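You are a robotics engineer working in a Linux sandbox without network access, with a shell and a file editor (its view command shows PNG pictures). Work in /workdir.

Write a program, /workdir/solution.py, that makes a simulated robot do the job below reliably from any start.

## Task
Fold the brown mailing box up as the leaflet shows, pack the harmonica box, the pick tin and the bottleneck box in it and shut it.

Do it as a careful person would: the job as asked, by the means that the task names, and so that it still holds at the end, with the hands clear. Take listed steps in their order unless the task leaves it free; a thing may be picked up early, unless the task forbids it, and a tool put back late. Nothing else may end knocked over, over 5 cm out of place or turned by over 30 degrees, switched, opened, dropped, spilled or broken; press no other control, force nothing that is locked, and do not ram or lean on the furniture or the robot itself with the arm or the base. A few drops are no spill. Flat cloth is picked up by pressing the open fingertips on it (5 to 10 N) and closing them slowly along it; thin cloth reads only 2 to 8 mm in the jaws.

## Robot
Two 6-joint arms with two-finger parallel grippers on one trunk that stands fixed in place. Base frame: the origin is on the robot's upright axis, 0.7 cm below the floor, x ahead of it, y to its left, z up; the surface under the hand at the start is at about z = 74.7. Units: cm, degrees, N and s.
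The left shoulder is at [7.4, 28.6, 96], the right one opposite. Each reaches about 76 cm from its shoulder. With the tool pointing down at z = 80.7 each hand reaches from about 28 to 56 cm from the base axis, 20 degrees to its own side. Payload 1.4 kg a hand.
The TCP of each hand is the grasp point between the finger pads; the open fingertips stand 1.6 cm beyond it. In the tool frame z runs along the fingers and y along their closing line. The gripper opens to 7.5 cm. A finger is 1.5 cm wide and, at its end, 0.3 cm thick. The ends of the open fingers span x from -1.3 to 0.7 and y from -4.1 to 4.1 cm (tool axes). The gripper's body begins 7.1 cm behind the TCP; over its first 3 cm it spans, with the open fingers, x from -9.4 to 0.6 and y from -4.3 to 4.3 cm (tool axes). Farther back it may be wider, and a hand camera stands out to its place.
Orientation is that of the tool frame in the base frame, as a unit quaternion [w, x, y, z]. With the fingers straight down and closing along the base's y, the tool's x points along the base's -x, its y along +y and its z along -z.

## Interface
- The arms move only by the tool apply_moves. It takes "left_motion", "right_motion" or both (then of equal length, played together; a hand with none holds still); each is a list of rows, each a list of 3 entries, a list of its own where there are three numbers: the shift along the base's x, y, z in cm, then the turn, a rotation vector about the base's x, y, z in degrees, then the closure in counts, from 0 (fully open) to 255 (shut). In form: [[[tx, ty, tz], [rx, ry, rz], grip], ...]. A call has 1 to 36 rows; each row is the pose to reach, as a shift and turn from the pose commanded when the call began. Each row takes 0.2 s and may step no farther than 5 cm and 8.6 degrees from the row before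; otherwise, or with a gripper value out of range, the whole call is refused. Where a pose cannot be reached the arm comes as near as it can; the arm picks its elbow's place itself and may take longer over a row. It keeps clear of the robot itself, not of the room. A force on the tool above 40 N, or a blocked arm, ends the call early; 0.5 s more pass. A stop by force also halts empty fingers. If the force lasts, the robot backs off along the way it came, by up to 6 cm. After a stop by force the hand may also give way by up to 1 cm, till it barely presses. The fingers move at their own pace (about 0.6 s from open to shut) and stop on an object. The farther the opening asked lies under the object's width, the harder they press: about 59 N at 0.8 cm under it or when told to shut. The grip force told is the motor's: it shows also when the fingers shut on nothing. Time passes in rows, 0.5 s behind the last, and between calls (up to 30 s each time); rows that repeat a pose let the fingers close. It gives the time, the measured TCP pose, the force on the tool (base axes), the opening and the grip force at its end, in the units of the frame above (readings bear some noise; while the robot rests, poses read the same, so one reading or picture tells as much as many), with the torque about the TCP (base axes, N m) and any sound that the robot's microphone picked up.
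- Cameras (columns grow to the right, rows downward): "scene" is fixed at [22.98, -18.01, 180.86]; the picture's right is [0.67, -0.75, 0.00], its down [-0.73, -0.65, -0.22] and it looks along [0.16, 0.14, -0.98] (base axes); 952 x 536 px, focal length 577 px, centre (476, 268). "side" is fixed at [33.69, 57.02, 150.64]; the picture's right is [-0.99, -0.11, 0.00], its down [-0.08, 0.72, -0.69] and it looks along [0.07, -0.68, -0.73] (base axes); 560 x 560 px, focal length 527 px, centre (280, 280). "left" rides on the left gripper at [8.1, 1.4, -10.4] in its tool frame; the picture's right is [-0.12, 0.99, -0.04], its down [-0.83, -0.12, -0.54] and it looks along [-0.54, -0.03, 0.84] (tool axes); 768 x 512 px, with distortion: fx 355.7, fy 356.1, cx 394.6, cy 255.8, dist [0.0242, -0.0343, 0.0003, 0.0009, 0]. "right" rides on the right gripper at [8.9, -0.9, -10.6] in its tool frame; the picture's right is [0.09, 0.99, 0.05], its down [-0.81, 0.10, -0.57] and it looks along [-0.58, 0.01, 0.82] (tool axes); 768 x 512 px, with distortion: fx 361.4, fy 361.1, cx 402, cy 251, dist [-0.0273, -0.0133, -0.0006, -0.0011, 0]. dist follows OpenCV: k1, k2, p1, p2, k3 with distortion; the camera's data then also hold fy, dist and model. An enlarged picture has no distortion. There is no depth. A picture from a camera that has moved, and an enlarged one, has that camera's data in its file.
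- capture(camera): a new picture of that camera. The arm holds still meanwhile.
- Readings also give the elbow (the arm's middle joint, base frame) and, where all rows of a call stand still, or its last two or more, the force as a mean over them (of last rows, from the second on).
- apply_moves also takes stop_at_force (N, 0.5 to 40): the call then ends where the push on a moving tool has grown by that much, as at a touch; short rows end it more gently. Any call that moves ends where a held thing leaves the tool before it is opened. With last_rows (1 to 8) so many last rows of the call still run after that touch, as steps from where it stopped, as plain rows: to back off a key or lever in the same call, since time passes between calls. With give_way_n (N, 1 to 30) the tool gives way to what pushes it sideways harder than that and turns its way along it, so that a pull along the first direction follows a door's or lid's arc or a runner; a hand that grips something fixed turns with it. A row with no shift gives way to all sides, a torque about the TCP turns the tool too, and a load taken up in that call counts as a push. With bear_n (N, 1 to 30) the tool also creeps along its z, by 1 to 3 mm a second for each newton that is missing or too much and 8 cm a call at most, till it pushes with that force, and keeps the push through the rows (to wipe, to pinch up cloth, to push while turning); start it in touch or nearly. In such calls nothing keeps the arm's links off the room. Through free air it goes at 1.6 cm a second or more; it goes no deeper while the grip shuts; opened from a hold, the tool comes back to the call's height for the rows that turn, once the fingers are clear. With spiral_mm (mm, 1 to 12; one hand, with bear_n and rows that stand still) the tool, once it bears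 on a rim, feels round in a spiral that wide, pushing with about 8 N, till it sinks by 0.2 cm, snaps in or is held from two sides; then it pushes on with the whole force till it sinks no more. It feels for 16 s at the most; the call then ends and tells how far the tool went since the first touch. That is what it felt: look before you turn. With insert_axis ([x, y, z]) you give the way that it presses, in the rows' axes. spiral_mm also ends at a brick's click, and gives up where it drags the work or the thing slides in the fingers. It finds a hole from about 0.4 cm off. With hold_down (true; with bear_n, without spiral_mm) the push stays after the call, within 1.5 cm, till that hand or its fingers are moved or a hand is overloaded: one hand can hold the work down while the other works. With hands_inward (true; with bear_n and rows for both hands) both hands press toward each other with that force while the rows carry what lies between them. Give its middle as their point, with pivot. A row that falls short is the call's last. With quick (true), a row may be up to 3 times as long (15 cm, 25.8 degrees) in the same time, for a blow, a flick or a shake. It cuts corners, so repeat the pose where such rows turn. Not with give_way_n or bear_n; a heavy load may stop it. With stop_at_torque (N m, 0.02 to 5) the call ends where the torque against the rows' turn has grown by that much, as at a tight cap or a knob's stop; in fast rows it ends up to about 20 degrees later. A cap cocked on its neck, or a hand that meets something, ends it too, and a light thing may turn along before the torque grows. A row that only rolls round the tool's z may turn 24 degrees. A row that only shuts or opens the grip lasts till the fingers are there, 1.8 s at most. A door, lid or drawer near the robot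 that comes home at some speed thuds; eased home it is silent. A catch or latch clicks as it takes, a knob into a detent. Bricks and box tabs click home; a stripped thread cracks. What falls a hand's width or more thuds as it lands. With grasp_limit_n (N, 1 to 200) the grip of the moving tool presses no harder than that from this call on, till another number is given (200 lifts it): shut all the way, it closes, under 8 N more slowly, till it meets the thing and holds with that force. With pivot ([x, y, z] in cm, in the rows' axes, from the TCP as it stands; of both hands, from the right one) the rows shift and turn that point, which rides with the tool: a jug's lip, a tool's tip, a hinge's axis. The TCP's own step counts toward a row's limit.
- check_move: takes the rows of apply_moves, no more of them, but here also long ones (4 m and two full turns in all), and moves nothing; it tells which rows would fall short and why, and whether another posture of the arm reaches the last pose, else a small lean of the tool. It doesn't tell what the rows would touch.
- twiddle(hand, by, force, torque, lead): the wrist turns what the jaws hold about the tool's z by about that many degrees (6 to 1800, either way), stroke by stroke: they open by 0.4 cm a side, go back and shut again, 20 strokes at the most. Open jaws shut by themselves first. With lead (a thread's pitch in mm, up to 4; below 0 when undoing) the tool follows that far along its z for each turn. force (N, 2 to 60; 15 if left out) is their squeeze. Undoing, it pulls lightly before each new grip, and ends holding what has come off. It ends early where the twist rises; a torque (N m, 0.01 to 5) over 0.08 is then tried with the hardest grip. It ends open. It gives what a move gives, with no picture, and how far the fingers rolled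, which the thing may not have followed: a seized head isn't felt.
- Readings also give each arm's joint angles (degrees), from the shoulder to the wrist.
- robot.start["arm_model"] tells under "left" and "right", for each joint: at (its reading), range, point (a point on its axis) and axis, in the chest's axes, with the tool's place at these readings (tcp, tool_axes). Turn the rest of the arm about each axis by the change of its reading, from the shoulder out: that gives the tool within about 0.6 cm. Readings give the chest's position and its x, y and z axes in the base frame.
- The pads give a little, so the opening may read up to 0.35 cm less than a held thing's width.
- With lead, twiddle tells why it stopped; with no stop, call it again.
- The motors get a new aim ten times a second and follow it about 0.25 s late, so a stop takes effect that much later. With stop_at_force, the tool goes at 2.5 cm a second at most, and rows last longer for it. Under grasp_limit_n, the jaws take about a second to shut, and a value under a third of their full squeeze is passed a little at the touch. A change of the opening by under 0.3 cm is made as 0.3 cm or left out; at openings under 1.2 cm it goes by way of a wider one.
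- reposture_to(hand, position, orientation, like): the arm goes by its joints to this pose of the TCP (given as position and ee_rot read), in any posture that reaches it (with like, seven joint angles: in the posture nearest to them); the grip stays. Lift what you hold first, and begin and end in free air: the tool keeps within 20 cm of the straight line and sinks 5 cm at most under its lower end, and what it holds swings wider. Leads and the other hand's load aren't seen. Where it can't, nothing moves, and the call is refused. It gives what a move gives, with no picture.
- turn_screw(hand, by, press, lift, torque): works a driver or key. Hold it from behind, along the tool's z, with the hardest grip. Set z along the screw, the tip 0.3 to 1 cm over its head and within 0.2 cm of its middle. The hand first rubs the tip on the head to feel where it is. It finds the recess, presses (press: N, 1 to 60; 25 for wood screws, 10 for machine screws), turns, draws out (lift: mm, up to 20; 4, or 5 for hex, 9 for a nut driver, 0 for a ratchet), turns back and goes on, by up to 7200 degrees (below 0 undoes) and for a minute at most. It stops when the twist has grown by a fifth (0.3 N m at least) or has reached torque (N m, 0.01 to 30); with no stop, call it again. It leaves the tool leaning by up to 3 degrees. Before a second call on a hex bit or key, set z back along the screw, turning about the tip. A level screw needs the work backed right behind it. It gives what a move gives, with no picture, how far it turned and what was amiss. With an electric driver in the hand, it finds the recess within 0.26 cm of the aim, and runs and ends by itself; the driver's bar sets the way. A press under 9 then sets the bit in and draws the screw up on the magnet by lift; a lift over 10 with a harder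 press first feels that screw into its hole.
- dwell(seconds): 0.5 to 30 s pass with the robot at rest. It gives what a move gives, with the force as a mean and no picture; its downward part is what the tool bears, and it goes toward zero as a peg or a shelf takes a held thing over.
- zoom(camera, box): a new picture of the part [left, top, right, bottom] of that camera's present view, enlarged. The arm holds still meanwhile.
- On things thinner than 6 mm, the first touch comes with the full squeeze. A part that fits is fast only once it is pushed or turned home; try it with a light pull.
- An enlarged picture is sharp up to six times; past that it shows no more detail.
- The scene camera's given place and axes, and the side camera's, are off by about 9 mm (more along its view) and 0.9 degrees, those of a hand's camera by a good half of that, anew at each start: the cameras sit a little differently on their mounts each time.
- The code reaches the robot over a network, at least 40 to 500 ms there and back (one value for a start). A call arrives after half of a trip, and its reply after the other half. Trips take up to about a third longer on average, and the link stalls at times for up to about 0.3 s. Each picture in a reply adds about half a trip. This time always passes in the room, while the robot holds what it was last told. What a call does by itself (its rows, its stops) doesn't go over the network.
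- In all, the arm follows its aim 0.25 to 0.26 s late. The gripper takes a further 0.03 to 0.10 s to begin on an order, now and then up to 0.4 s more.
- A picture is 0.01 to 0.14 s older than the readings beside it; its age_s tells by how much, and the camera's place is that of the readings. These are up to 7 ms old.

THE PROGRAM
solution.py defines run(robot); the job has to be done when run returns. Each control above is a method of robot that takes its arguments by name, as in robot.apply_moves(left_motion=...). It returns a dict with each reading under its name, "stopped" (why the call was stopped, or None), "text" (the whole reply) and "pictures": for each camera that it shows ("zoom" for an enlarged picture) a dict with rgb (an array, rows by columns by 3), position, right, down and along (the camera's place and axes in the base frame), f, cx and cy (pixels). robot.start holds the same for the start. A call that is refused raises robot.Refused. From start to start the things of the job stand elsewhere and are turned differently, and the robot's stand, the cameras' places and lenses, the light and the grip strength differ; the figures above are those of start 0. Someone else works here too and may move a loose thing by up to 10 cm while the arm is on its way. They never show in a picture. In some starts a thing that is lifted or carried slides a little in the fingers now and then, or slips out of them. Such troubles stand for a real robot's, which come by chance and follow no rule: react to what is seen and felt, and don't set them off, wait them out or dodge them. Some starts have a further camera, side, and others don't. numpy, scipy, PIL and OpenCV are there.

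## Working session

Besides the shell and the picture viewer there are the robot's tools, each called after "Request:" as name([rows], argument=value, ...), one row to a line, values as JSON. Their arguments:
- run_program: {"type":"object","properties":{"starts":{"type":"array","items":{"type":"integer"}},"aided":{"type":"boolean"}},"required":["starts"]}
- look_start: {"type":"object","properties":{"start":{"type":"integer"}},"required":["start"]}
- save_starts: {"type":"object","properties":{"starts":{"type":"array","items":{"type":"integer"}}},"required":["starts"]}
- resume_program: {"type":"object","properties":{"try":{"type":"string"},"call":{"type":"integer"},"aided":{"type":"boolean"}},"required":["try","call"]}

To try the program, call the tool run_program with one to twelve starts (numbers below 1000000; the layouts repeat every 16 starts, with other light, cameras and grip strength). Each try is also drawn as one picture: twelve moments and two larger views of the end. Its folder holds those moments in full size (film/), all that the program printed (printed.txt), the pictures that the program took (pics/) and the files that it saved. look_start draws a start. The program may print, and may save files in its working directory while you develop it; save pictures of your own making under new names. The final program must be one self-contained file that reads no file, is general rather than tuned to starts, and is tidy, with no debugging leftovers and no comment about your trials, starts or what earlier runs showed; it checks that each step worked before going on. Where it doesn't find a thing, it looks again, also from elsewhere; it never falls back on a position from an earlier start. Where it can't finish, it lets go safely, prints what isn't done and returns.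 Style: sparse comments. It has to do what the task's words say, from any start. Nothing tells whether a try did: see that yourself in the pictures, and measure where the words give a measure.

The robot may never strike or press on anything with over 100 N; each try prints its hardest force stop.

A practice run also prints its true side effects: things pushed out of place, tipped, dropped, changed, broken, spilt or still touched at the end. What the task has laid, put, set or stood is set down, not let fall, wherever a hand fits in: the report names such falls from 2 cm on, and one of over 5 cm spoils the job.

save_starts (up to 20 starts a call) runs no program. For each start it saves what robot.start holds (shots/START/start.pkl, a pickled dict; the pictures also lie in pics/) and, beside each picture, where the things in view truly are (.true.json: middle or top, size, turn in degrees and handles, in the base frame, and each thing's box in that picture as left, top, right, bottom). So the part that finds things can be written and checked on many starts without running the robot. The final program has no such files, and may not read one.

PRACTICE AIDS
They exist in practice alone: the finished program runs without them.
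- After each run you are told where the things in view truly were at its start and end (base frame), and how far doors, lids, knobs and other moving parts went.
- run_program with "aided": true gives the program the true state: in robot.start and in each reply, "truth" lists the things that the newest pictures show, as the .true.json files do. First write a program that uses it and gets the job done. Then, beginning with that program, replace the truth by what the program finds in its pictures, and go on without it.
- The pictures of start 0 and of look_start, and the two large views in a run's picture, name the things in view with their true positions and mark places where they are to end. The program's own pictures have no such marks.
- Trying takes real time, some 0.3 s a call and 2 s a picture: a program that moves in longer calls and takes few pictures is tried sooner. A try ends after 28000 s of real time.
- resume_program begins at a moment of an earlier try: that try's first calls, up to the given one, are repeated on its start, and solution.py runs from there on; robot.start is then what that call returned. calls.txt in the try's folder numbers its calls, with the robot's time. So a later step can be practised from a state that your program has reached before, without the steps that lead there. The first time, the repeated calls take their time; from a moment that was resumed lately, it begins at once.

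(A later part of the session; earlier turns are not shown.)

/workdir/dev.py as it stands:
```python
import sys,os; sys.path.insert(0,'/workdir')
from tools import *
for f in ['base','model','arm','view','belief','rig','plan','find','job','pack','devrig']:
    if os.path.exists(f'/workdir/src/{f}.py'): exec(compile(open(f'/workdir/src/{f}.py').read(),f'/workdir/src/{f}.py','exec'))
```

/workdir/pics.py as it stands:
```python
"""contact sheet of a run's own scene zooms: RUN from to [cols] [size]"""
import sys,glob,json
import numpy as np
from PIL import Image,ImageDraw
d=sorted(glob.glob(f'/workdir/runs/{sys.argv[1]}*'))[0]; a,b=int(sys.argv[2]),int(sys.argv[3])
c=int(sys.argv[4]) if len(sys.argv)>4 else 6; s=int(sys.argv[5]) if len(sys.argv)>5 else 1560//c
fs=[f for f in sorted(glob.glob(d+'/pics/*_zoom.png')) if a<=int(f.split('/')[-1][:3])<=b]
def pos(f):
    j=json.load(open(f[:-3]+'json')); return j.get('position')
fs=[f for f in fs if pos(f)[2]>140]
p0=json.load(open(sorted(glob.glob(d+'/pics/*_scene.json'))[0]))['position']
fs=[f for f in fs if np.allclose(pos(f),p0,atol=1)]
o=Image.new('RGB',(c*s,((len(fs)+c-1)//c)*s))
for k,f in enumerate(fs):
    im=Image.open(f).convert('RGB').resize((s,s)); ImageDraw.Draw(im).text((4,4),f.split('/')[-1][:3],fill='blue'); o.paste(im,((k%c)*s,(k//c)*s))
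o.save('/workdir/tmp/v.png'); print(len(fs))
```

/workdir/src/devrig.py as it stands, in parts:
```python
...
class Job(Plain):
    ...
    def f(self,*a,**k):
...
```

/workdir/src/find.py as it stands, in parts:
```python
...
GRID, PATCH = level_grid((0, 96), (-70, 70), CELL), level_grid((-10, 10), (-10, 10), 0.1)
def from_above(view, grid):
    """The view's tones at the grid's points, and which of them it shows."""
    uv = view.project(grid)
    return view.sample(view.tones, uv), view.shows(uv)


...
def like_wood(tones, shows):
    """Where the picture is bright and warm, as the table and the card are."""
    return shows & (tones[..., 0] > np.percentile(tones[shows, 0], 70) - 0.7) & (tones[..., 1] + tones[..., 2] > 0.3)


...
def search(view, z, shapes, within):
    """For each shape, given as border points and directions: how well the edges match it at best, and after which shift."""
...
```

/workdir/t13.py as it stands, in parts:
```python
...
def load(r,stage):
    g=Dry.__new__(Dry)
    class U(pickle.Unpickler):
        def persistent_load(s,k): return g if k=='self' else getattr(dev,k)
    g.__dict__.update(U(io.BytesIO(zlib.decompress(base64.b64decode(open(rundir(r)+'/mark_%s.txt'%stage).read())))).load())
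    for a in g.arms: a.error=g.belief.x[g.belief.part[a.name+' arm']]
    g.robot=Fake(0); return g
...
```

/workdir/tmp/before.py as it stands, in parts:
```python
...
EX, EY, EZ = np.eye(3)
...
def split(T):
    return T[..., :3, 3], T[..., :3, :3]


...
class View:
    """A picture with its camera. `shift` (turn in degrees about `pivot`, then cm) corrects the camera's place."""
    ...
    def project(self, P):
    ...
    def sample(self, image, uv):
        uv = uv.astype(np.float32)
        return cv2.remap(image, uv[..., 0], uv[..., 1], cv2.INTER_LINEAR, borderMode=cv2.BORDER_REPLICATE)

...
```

View /workdir/tmp/v.png

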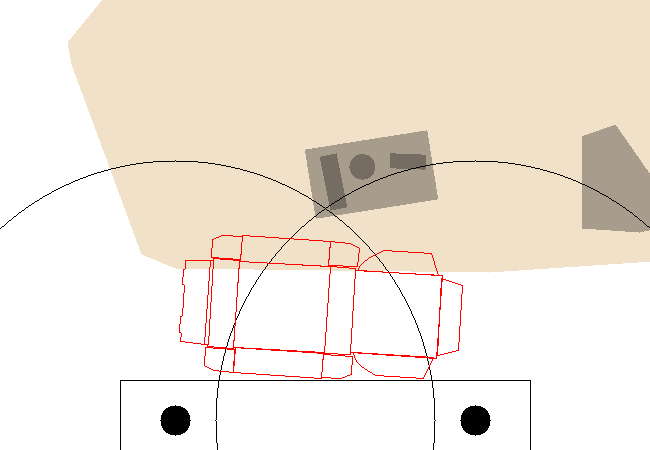

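```bash
cd /workdir && sed -n 1,104p src/find.py; grep -n "table" src/*.py | grep -v devrig | cut -c1-170; grep -ln "map_table" *.py; cat > t23.py <<'E'
from dev import *
import json,glob
def pic(f):
    j=json.load(open(f[:-3]+'json')); j['rgb']=cv2.imread(f)[:,:,::-1].copy(); return View(j)
v=pic('/workdir/runs/102_start3279/pics/004_scene.png')
tones,shows=from_above(v,GRID+74.3*EZ)
m=like_wood(tones,shows)
top=v.sample(v.rgb,v.project(GRID+74.3*EZ))[:,:,::-1]
a=cv2.resize(np.hstack([top,np.dstack([m*255]*3).astype(np.uint8)]),None,fx=2,fy=2,interpolation=cv2.INTER_NEAREST)
b=v.rgb[:,:,::-1]; h=max(a.shape[0],b.shape[0])
cv2.imwrite('/workdir/tmp/v.png',np.hstack([np.pad(x,((0,h-x.shape[0]),(0,0),(0,0))) for x in(a,b)]))
E
./py t23.py
```

```text
# ---------------------------------------------------------------- finding things

def level_grid(xs, ys, cell):
    return np.stack(np.meshgrid(np.arange(*xs, cell), np.arange(*ys, cell), 0, indexing='ij'), -1)[:, :, 0]


CELL = 0.4
GRID, PATCH = level_grid((0, 96), (-70, 70), CELL), level_grid((-10, 10), (-10, 10), 0.1)


def from_above(view, grid):
    """The view's tones at the grid's points, and which of them it shows."""
    uv = view.project(grid)
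    return view.sample(view.tones, uv), view.shows(uv)


def edge_field(tones):
    """Squared gradients as complex numbers, so that an edge's two senses agree."""
    down, across = np.gradient(tones, axis=(0, 1))
    return ((down + 1j * across) ** 2).sum(-1)


def morphed(image, how, cells):
    return cv2.morphologyEx(np.float32(image), how, cv2.getStructuringElement(cv2.MORPH_ELLIPSE, (2 * cells + 1,) * 2))


def blobs(mask, least):
    """A mask's connected parts, the largest first."""
    _, labels, stats, _ = cv2.connectedComponentsWithStats(np.uint8(mask))
    areas = stats[:, cv2.CC_STAT_AREA]
    return [labels == i for i in np.argsort(-areas) if i and areas[i] >= least]


def like_wood(tones, shows):
    """Where the picture is bright and warm, as the table and the card are."""
    return shows & (tones[..., 0] > np.percentile(tones[shows, 0], 70) - 0.7) & (tones[..., 1] + tones[..., 2] > 0.3)


def border(points, count):
    """Evenly spaced points round the convex hull of these, and the outward directions there."""
    hull = cv2.convexHull(np.float32(points[:, :2]))[:, 0]
    hull = np.vstack([hull, hull[:1]])
    ends = np.r_[0, np.cumsum(norm(np.diff(hull, axis=0), axis=1))]
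    at = np.linspace(0, ends[-1], 2 * count + 1)[1::2]
    side = np.searchsorted(ends, at) - 1
    along = unit(hull[side + 1] - hull[side])
    return hull[side] + (at - ends[side])[:, None] * along, along[:, ::-1] * [1, -1]


def search(view, z, shapes, within):
    """For each shape, given as border points and directions: how well the edges match it at best, and after which shift."""
    tones, shows = from_above(view, GRID + z * EZ)
    edges = edge_field(tones)
    edges *= shows * morphed(like_wood(tones, shows), cv2.MORPH_DILATE, 2) / (cv2.dilate(np.abs(edges), np.ones((5, 5))) + 0.025 ** 2)
    waves = np.stack(np.meshgrid(*map(np.fft.fftfreq, shows.shape), indexing='ij'), -1)
    edges = fft2(edges) * (np.exp(-40 * dot(waves, waves)) - np.exp(-300 * dot(waves, waves)))
    shifts = waves.reshape(-1, 2) * shows.shape * CELL
    for P, along in shapes:
        here, on = (view.on_level(view.project(Q), z) for Q in (P, P + 0.1 * along))
        template, way = np.zeros(shows.shape, complex), (on - here) @ [10j, -10, 0]
        np.add.at(template, tuple((np.rint((here - GRID[0, 0]) / CELL).astype(int)[:, :2] % shows.shape).T), way ** 2 / (abs(way) + 0.01))
        match = ifft2(edges * fft2(template).conj()).real.ravel() * (norm(shifts, axis=1) < within)
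        yield match.max(), shifts[match.argmax()]


class Item:
    """A thing told by its colour. `T` is at the middle of its foot, with x along it."""

    def __init__(self, name, size, colour):
        self.name, self.size, self.colour, self.round = name, V(*size), np.float32([0, *colour]), size[0] == size[1]
        ring = heading(np.arange(0, 360, 30)).T if self.round else itertools.product((-1, 1), repeat=2)
        self.corners = np.array([(x / 2, y / 2, z) for x, y in ring for z in (0, 1)]) * size
        self.coloured = np.maximum(self.corners, V(-99, -99, 0.6 * size[2] * self.round))
        self.T = self.prism = None

    @property
    def place(self):
        return self.T[:3, 3]

    def lay(self, T):
        self.T, self.prism = T, Prism(moved(T, self.corners), T[2, 3] + self.size[2])

    def match(self, view, near, grid, odds=0):
        """The best pose on the grid, after how well (1 at most) edges follow its outline and the colour falls off across them."""
        def at(image, offsets):
            return np.array([np.roll(image, -k, (0, 1)) for k in np.rint(offsets / cell).astype(int)])
        level, cell = near[2] + 0.6 * self.size[2], norm(grid[0, 1] - grid[0, 0])
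        tones, shows = from_above(view, grid * [1, 1, 0] + level * EZ)
        tones = cv2.GaussianBlur(tones, (0, 0), 0.2 / cell)
        likeness, edges = np.where(shows, tones @ self.colour, np.nan), edge_field(tones)
        edges /= np.abs(edges) + (0.09 * cell) ** 2
        best = -np.inf, None
        for yaw in [0] if self.round else np.arange(0, 180, 22.5 * cell):
            P, out = border(view.on_level(view.project(moved(lying(*near, yaw), self.coloured)), level) - near, 32)
            falls = np.tanh((at(likeness, P - 0.45 * out) - at(likeness, P + 0.45 * out)) / 0.2)
            fits = (at(edges, P) * np.complex64(out @ [1, -1j])[:, None, None] ** 2).real * (0.65 + 0.35 * falls)
            scores = cv2.GaussianBlur(np.nansum(fits, 0) / np.maximum(np.isfinite(fits).sum(0), 24), (0, 0), 0.2 / cell)
            i = np.unravel_index(np.argmax(scores + odds), scores.shape)
            best = max(best, ((scores + odds)[i], lying(*grid[i][:2], near[2], yaw)), key=lambda found: found[0])
        return best


src/find.py:37:    """Where the picture is bright and warm, as the table and the card are."""
src/find.py:119:        self.table, self.clutter, self.contents, self.outcomes = None, [], {}, UNCHANGED
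src/find.py:128:        """Finds the blank, learns the arms' and cameras' errors from it, and maps what else is on the table."""
src/find.py:133:        self.map_table(overview)
src/find.py:143:        self.map_table(overview)
src/find.py:212:    def map_table(self, view):
src/find.py:218:        self.table = Prism(GRID[wood], box['z'], 0.6)
src/find.py:221:                        if np.mean(self.table.beside(GRID[part]) < 0) > 0.4]
src/find.py:232:        """The point of the box's floor, the board or the table at that place."""
src/job.py:29:    """A finger behind the lid when that stands at this angle from the table. Past upright the other one backs the box."""
src/job.py:260:        """Tips the held box over a crease, which the table then bends."""
src/job.py:463:        """Tips the held box back so that the lid lies on the table, or with `tip` 0 sets it upright again."""
src/model.py:93:    """The blank's place on the table, how far it is tipped over its back crease, and the angle of each crease."""
src/plan.py:59:    """How far balls are from the table and the box. In the blank's frame, if the floor's pose in it is given."""
src/plan.py:62:    distances['table'] = P[..., 2] - (box['z'] if floor is None else 0)
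src/plan.py:89:        """How far balls are from the things on the table; the box's contents go with it if its floor is given a pose."""
src/plan.py:106:                           -self.table.beside(hand[0][:, :TIP_BALLS]).max(1) / 2]
src/plan.py:163:        """How far from other things and the robot's shelf the lid would lie, while it is raised and laid on the table."""
src/plan.py:177:        support = self.table.beside(moved(T, np.array(block((-4, 4), (-13, 14), [0]) + [(0, 29, 0)]))).max(1)
dry.py
solution.py
```

View /workdir/tmp/v.png

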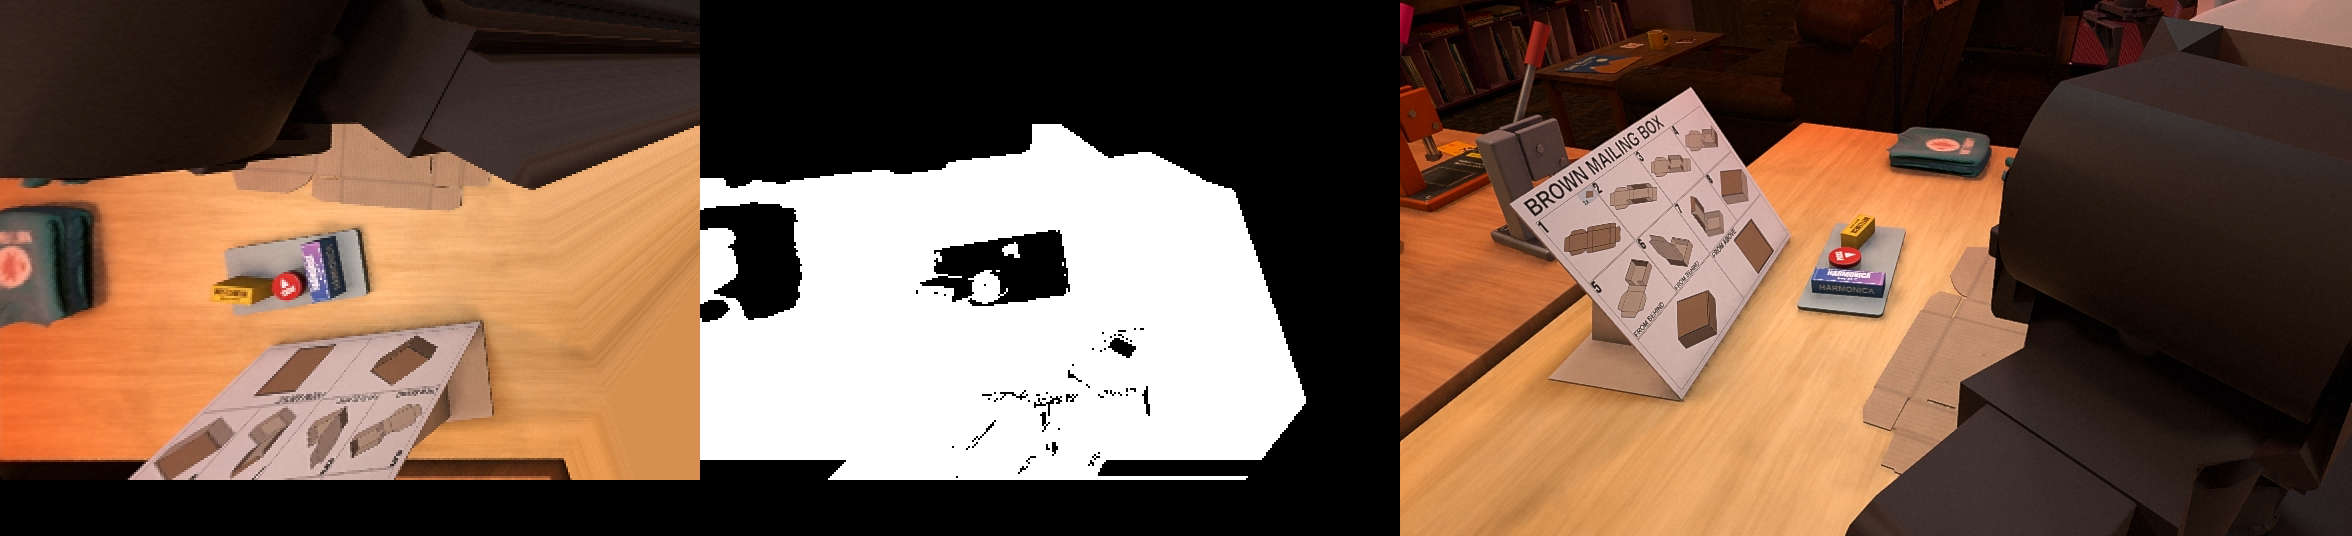

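```bash
cd /workdir && cat > t24.py <<'E'
import json,glob,re,numpy as np
seen={}
for f in glob.glob('/workdir/runs/*/pics/000_scene.json')+glob.glob('/workdir/shots/*/pics/000_scene.json'):
    m=re.search(r'runs/\d+_start(\d+)/|shots/(\d+)/',f)
    if not m: continue
    k=int(m.group(1) or m.group(2)); j=json.load(open(f))
    try: s=json.load(open(f.replace('scene','side')))['position']
    except: s=None
    seen[k]=(j['position'],s)
print(len(seen))
P=np.array([v[0] for v in seen.values()]); print(np.percentile(P,[0,10,50,90,100],axis=0).round())
for k,(p,s) in sorted(seen.items(),key=lambda kv:kv[1][0][2])[:22]: print(k,k%16,np.round(p),s and np.round(s))
S=np.array([v[1] for v in seen.values() if v[1]]); print(len(S),np.percentile(S,[0,10,50,90,100],axis=0).round())
E
./py t24.py; sed -n 96,200p src/arm.py
```

```text
93
[[  1. -41. 131.]
 [ 13. -28. 170.]
 [ 29.  -2. 177.]
 [ 54.  23. 208.]
 [ 80.  71. 220.]]
3279 15 [ 23.  71. 131.] [  16. -100.  148.]
80 0 [ 27.  53. 156.] [ 94.  20. 158.]
115 3 [  7.   2. 167.] [  1.  68. 142.]
83 3 [  8.  -0. 167.] [ 21. -53. 137.]
95 15 [  6.   2. 168.] [  5. -90. 158.]
8 8 [ 61.  18. 168.] [  2. -87. 162.]
147 3 [ 11.  -2. 168.] [ 11.  77. 136.]
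3281 1 [  4.  -1. 169.] [-36. 113. 190.]
111 15 [ 13.  -0. 170.] [103.  -3. 138.]
23 7 [ 18.   6. 170.] [103.   7. 150.]
3223 7 [ 23.  -3. 170.] [ 29.  72. 146.]
64 0 [ 65. -15. 171.] [ 27.  55. 150.]
73 9 [ 34. -23. 171.] [ 31.  68. 151.]
31 15 [ 19.  -5. 171.] [ 98.   4. 146.]
61 13 [ 38.  31. 172.] [-10. 127. 171.]
15 15 [ 24.  -6. 172.] [ 91.   3. 152.]
131 3 [ 26.  21. 172.] [  6.  76. 135.]
72 8 [ 24.  -1. 173.] [ 10. -84. 169.]
19 3 [ 29.   5. 173.] [ 95. -10. 143.]
3241 9 [ 40. -22. 173.] [ 35.  73. 146.]
67 3 [ 29.   8. 173.] [ 94. -29. 130.]
16 0 [ 55.  12. 173.] [ 42.  69. 133.]
93 [[ -36. -100.  130.]
 [  -2.  -85.  138.]
 [  25.   66.  155.]
 [  95.  108.  188.]
 [ 130.  147.  230.]]


def block(xs, ys, zs):
    return list(itertools.product(xs, ys, zs))


def hand_pieces(opening, camera):
    """The hand as convex pieces, in tool axes from the fingertips: four of the fingers, then body and camera."""
    pieces = []
    for s in (1, -1):
        def ys(thickness):
            return s * opening / 2, s * (opening / 2 + thickness)
        middle = block((-5.0, 0.75), ys(1.5), [-4.9])
        pieces += [block((-0.55, 0.55), ys(0.25), [0]) + middle,
                   middle + block([-9.15], ys(2.2), [-6.3]) + block((-9.15, 0.85), ys(2.5), [-8.2])]
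    wide = max(4.3, opening / 2 + 2.5)
    pieces += [block((-9.15, 0.85), (-wide, wide), (-8.0, -10.8)), block((-9.0, -1.2), (-3, 3), (-10.8, -16)),
               np.array(block((-1.5, 1.5), (-1.3, 1.3), (-1.6, 1.4))) + camera + V(0.5, 0, -0.6),
               np.array(block((-9.5, 0), (-0.7, 0.7), (-1.2, 0))) + camera]
    return [np.array(p, float) for p in pieces]


def hand_balls(opening, camera):
    """The hand as balls (x, y, z, radius), which are the more generous the farther they are from the fingertips."""
    balls = []
    for depth in (0.25, 0.9, 1.6, 2.4, 3.3, 4.4, 5.7, 7.2):
        r = np.interp(depth, [0, 4.9, 8.2], [0.13, 0.75, 1.25])
        xs = np.linspace(np.interp(depth, [0, 4.9, 6.3], [-0.55, -5.0, -9.15]) + r, 0.65 - r, 3 + (depth > 5))
        balls += [(*c, r) for c in block(xs, (-opening / 2 - r, opening / 2 + r), [-depth])]
    wide = max(4.3, opening / 2 + 2.5) - 1.5
    balls += [(*c, 1.6) for c in block((-7.7, -4.2, -0.7), np.linspace(-wide, wide, 4), [-9.4])]
    balls += [(-5, 0, -13, 3.7), (*(camera + V(0.5, 0, -0.7)), 1.9)] + [(*(camera - V(x, 0, 0.6)), 0.9) for x in (2.5, 5)]
    balls = np.array(balls)
    balls[:, 3] += 0.06 * norm(balls[:, :3] * [1, 0, 1], axis=1)
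    return balls


class Arm:
    holding = None

    def __init__(self, name, start):
        self.name, self.side = name, 1 if name == 'left' else -1
        self.error = ARM_ERROR
        self.read(start)
        self.wanted = self.sent = self.reading
        self.wanted_opening, self.push, self.astray = self.opening, NO_PUSH, False
        self.camera = (inv(self.reading) @ V(*start['pictures'][name]['position'], 1))[:3]

    def read(self, reply):
        w, x, y, z = reply[self.name + '_ee_rot']
        self.reading = pose(reply[self.name + '_position'], Rotation.from_quat([x, y, z, w]).as_matrix()) @ pose(TIP)
        self.force = V(*reply.get(self.name + '_mean force', reply[self.name + '_contact_force']))
        self.opening = reply[self.name + '_grip_width']

    def shift(self, T, push):
        return Posture(self.side, T).error_terms(push) @ self.error

    def truly(self, T):
        return nudged(T, self.shift(T, self.push))

    def as_read(self, T, push):
        return nudged(T, -self.shift(nudged(T, -self.shift(T, push)), push))

    @property
    def pose(self):
        return self.truly(self.reading)

    @property
    def tip(self):
        return self.pose[:3, 3]

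    @property
    def aim(self):
        return self.truly(self.wanted)

    @property
    def empty(self):
        return self.opening < 0.08

    def bulk(self, posture):
        """The whole arm as a few large balls: their middles and radii."""
        hand = np.array([(0, 0, -1, 1.5), (-2, 0, -5, 3.5), (-4, 0, -10, 5), (*self.camera, 2)])
        links = [(a + (b - a) * u, r) for (a, b, r), n in zip(posture.links(), (3, 5, 1, 2)) for u in np.linspace(1, 0, n, False)]
        middles = np.concatenate([moved(posture.T, hand[:, :3]), np.stack([c for c, _ in links], -2)], -2)
        return middles, np.r_[hand[:, 3], [r for _, r in links]]

    def ease(self, T):
        """How well poses keep from the joints' ends, the robot's shelf and its shoulders: 1 is ample, 0 is not at all."""
        posture = Posture(self.side, T)
        hand = moved(T, np.array([(-1.9, 0, -2.7), (-3.8, 0, -7.2), self.camera]))
        P = np.concatenate([hand, np.stack(posture.points[3:5], -2)], -2)
        shelf = norm(np.maximum(np.abs(P - V(0, 0, 81.7)) - V(14, 41, 0.8), 0), axis=-1)
        seats = norm(np.maximum(np.abs(np.abs(P) - V(6, 30, 91.4)) - V(0, 0, 6.4), 0), axis=-1) - 3.5
        body = (np.minimum(shelf, seats) - V(8.4, 10.5, 5.8, 9, 7)).min(-1)
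        return np.minimum((posture.margin(self.error[:6]) - 2) / 10, body / 3)
```

```bash
cd /workdir && awk '$2>1100' runs/101_start3259/calls.txt | head -1; python3 pics.py 101_start3259 560 999 6 260; cp tmp/v.png tmp/v1.png; awk '$2>850' runs/101_start3390/calls.txt | head -1; python3 pics.py 101_start3390 415 999 6 260
```

```text
561 1100.8 s apply_moves
35
384 851.1 s apply_moves
24
```

View /workdir/tmp/v1.png

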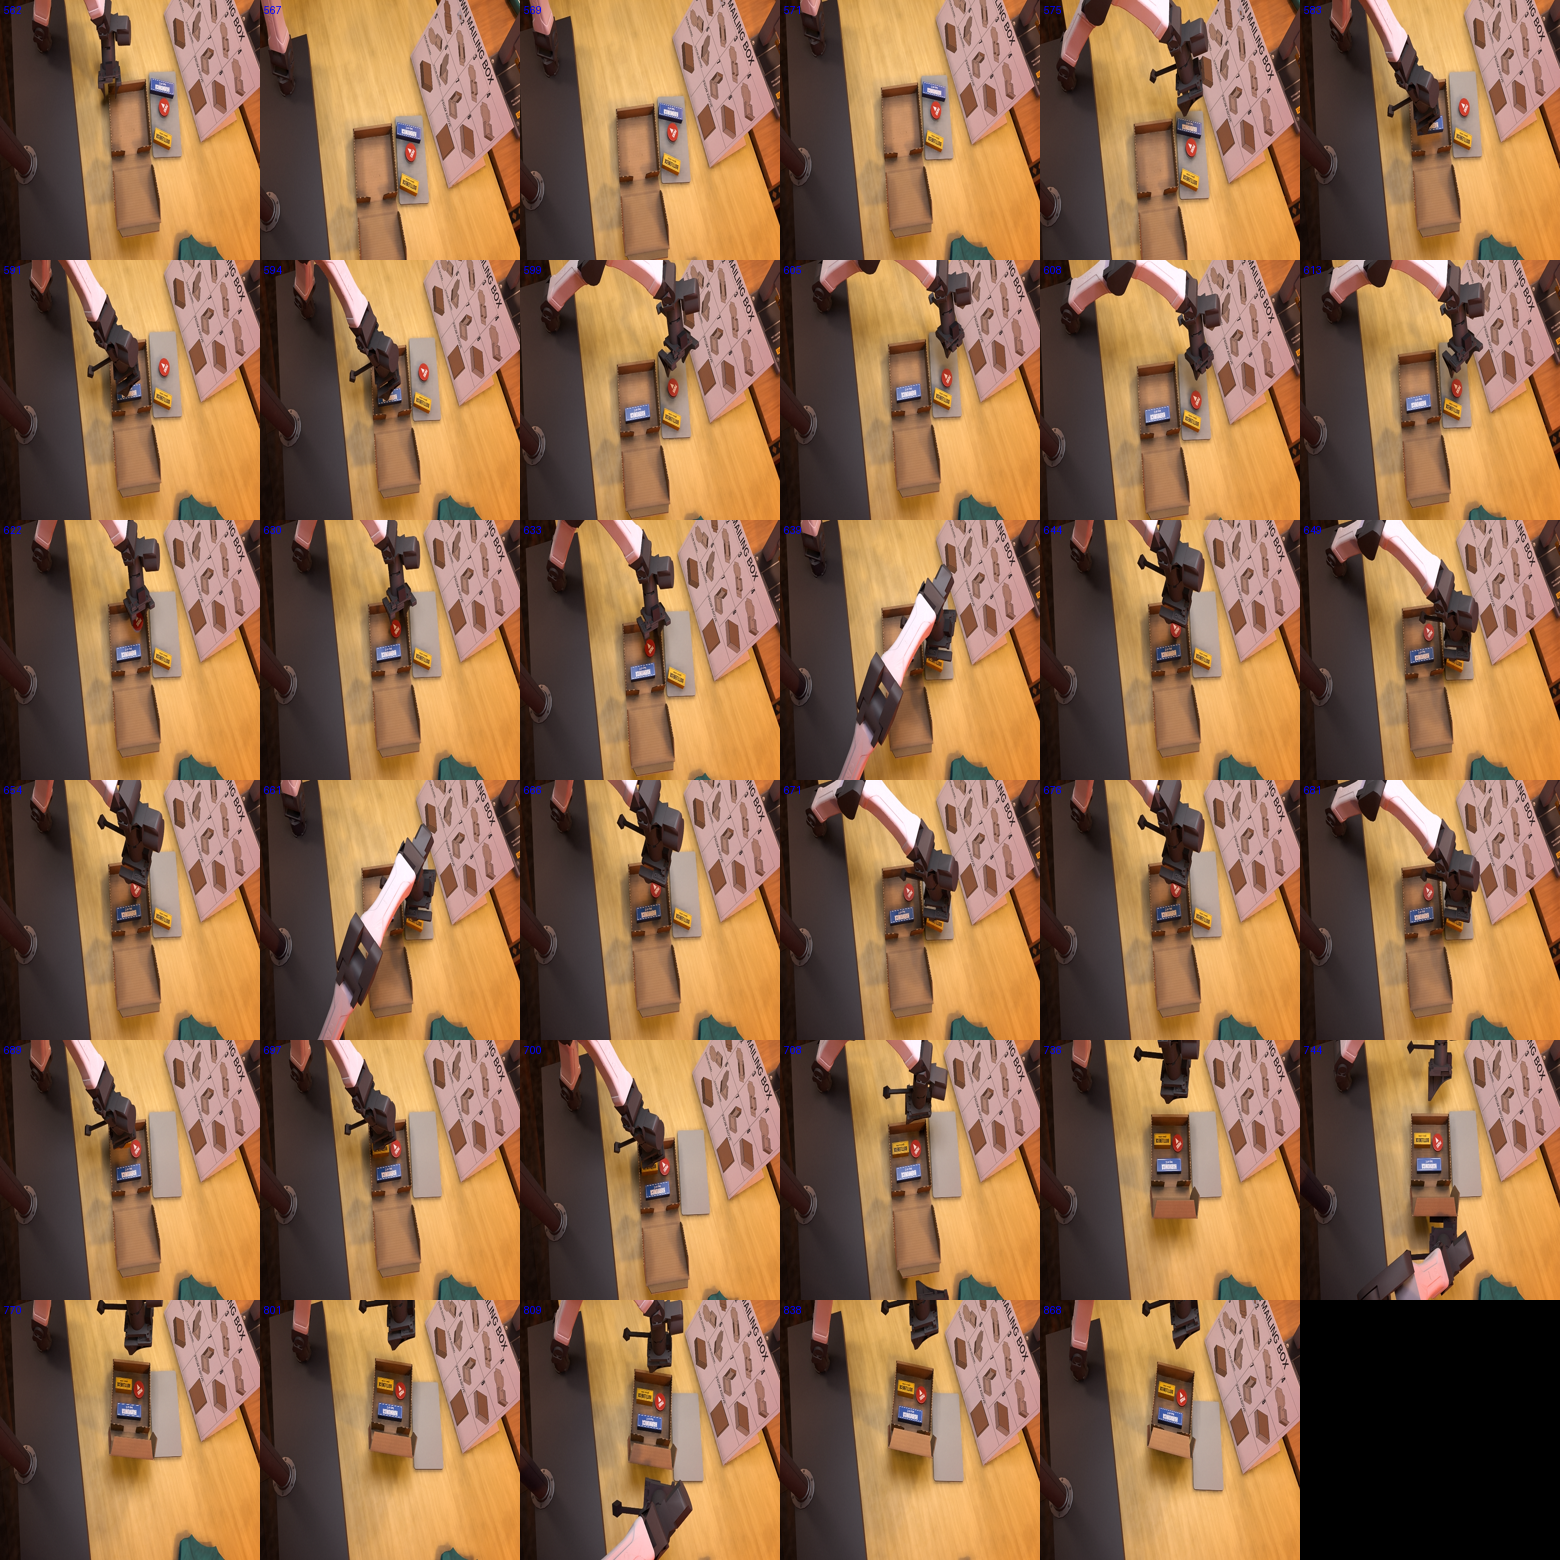

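View /workdir/tmp/v.png

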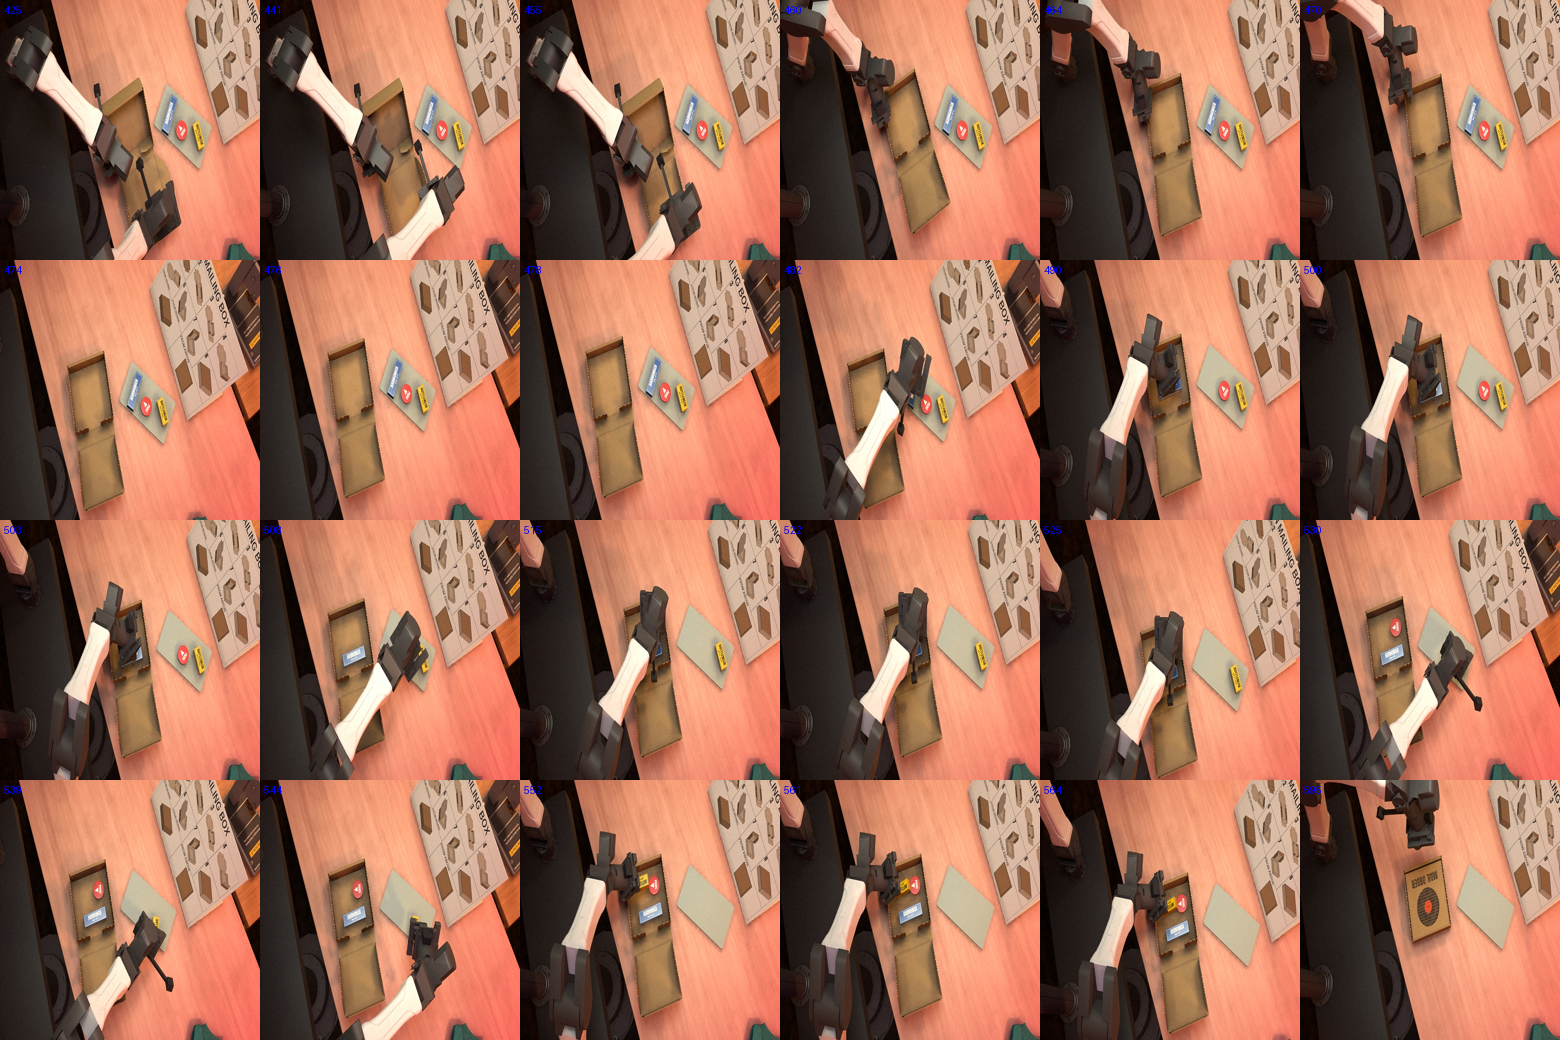

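```bash
cd /workdir && ls runs/101_start3259/pics | grep png | awk -F_ '$1>=555 && $1<=572 || $1>=699 && $1<=772' | tr '\n' ' '; cat refit.py | head -30; python3 - <<'E'
import cv2,numpy as np,glob
d='/workdir/runs/101_start3259/pics/'
def g(n,c=None):
    f=glob.glob(d+'%03d_*.png'%n)[0]; im=cv2.imread(f)
    h,w=im.shape[:2]
    if 'zoom' in f: im=im[h//6:h*5//6+h//8,w//7:w*6//7]
    im=cv2.resize(im,(520,480)); cv2.putText(im,f.split('/')[-1],(5,20),0,0.6,(255,0,0),2); return im
cv2.imwrite('/workdir/tmp/v.png',np.vstack([np.hstack([g(n) for n in r]) for r in ((705,706,707),(736,737,738))]))
E
```

```text
557_zoom.png 558_zoom.png 559_left.png 562_zoom.png 563_zoom.png 564_left.png 567_zoom.png 568_zoom.png 569_zoom.png 570_zoom.png 571_zoom.png 572_zoom.png 699_left.png 700_zoom.png 701_zoom.png 702_left.png 706_left.png 707_right.png 708_zoom.png 709_zoom.png 710_right.png 711_right.png 712_right.png 736_zoom.png 737_zoom.png 738_left.png 742_left.png 743_right.png 744_zoom.png 745_zoom.png 746_right.png 747_right.png 770_zoom.png 771_zoom.png 772_left.png from u import *
d=getp(sys.argv[1],'f%04d'%int(sys.argv[2])); T=truebox(d['truth']); print({k:round(v,1) for k,v in T.items() if abs(v)>3})
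for odds,guess in d['a'][0] if d['a'] else [(0,{})]:
    b=Belief(); b.x[:],b.C=d['before'][0].copy(),d['before'][1].copy()
    for k,(v,s) in guess.items(): b.expect(k,v,s)
    fits=[b.absorb(v) for v in d['views']]
    print(odds,{k:round(v[0],1) for k,v in guess.items()},[(round(f.score),round(f.support,2),f.good) for f in fits],{k:round(b.box[k],1) for k in guess})Traceback (most recent call last):
  File "<stdin>", line 8, in <module>
  File "<stdin>", line 4, in g
IndexError: list index out of range
```

View /workdir/tmp/v.png

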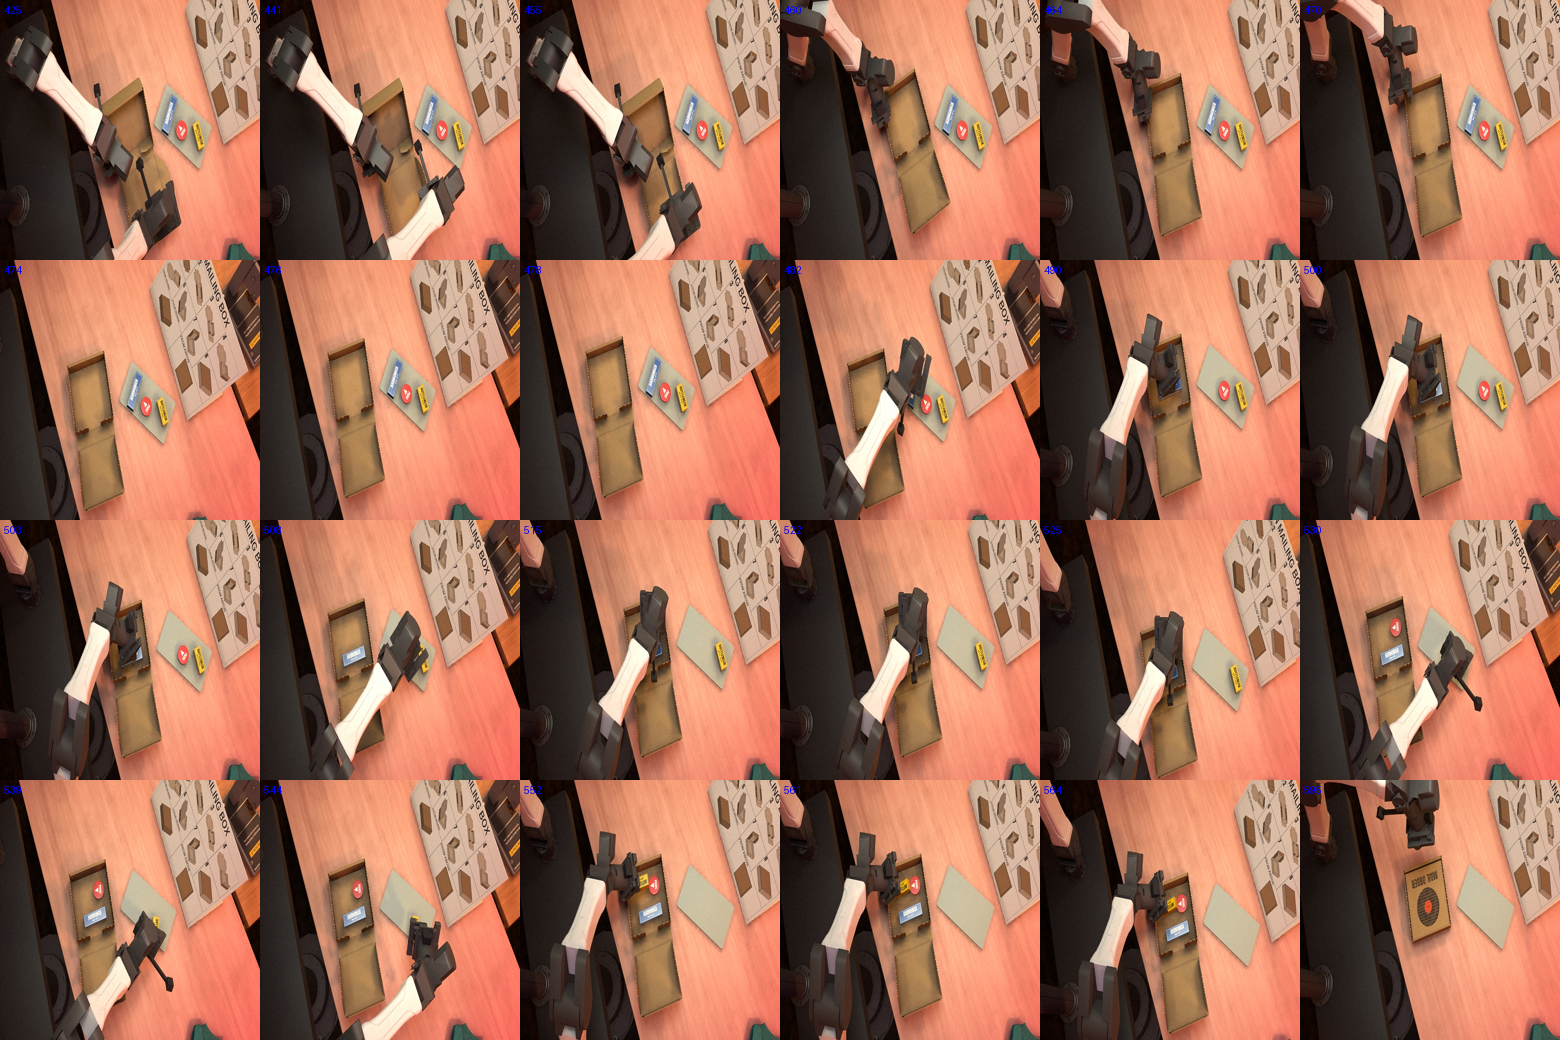

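```bash
cd /workdir && cat > sh.py <<'E'
"""sh.py RUN cols n n n...: a run's own pictures"""
import cv2,numpy as np,glob,sys
d=sorted(glob.glob(f'/workdir/runs/{sys.argv[1]}*'))[0]+'/pics/'; c=int(sys.argv[2]); ns=list(map(int,sys.argv[3:])); W=1500//c
def g(n):
    f=glob.glob(d+'%03d_*.png'%n)[0]; im=cv2.imread(f)
    h,w=im.shape[:2]
    if 'zoom' in f: im=im[h//6:h*5//6+h//8,w//7:w*6//7]
    im=cv2.resize(im,(W,W*5//6)); cv2.putText(im,f.split('/')[-1],(5,20),0,0.6,(255,0,0),2); return im
ims=[g(n) for n in ns]; ims+=[0*ims[0]]*(-len(ims)%c)
cv2.imwrite('/workdir/tmp/v.png',np.vstack([np.hstack(ims[i:i+c]) for i in range(0,len(ims),c)]))
E
python3 sh.py 101_start3259 3 708 709 712 736 737 738; awk '$1>=655 && $1<=700' runs/101_start3259/calls.txt | tr '\n' ';'
```

```text
655 1233.1 s capture;656 1233.2 s capture;657 1234.2 s apply_moves;658 1236.3 s apply_moves;659 1241.5 s apply_moves;660 1243.7 s apply_moves;661 1246.3 s apply_moves;662 1248.1 s apply_moves;663 1249.2 s apply_moves;664 1250.0 s apply_moves;665 1250.8 s apply_moves;666 1252.5 s apply_moves;667 1253.3 s apply_moves;668 1254.0 s apply_moves;669 1256.4 s apply_moves;670 1258.2 s apply_moves;671 1260.5 s apply_moves;672 1263.1 s apply_moves;673 1271.7 s dwell;674 1274.0 s apply_moves;675 1276.2 s apply_moves;676 1277.0 s apply_moves;677 1278.0 s apply_moves;678 1282.8 s apply_moves;679 1284.6 s apply_moves;680 1284.7 s zoom;681 1284.8 s zoom;682 1284.8 s capture;683 1315.2 s apply_moves;684 1317.2 s apply_moves;685 1317.2 s capture;686 1317.5 s capture;687 1317.7 s zoom;688 1317.7 s zoom;689 1317.8 s capture;690 1318.7 s capture;691 1319.6 s apply_moves;692 1321.5 s apply_moves;693 1323.7 s apply_moves;694 1326.3 s apply_moves;695 1327.9 s apply_moves;696 1329.0 s apply_moves;697 1329.8 s apply_moves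;698 1330.6 s apply_moves;699 1332.3 s apply_moves;700 1333.1 s apply_moves;
```

View /workdir/tmp/v.png

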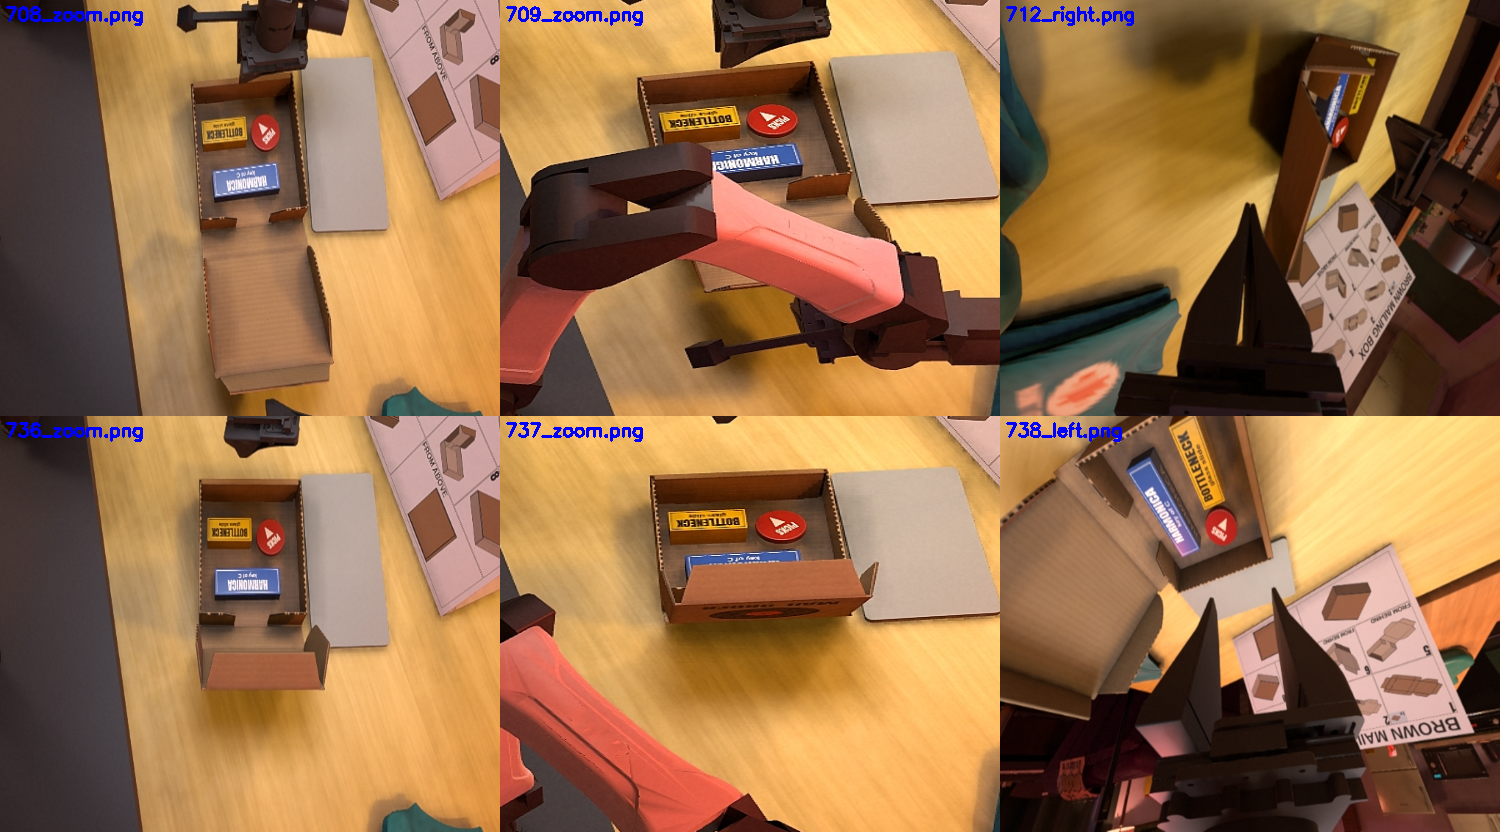

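```bash
cd /workdir && cat > probe.py <<'E'
def run(robot):
    seen = {}
    for cam in ('scene', 'side', 'left', 'right'):
        r = robot.capture(camera=cam)
        for t in r.get('truth') or []:
            seen[t['name']] = t
        if cam in ('scene', 'side'):
            import numpy as np
            p = r['pictures'][cam]
            d = np.array(seen['brown mailing box']['centre']) + [0, -4, 4] - p['position']
            z = d @ p['along']
            u, v, h = p['cx'] + p['f'] * (d @ p['right']) / z, p['cy'] + p['f'] * (d @ p['down']) / z, p['f'] * 18 / z
            robot.zoom(camera=cam, box=[int(u - h), int(v - h), int(u + h), int(v + h)])
    print({k.replace('brown mailing box ', ''): t['now'] for k, t in seen.items() if 'now' in t})
    print({k: (t['centre'], t['yaw'], t['tilt']) for k, t in seen.items() if 'now' not in t and 'shirt' not in k and 'yaw' in t})
    print(robot.start['text'])
E
cp probe.py solution.py
```

```text
(no output)
```

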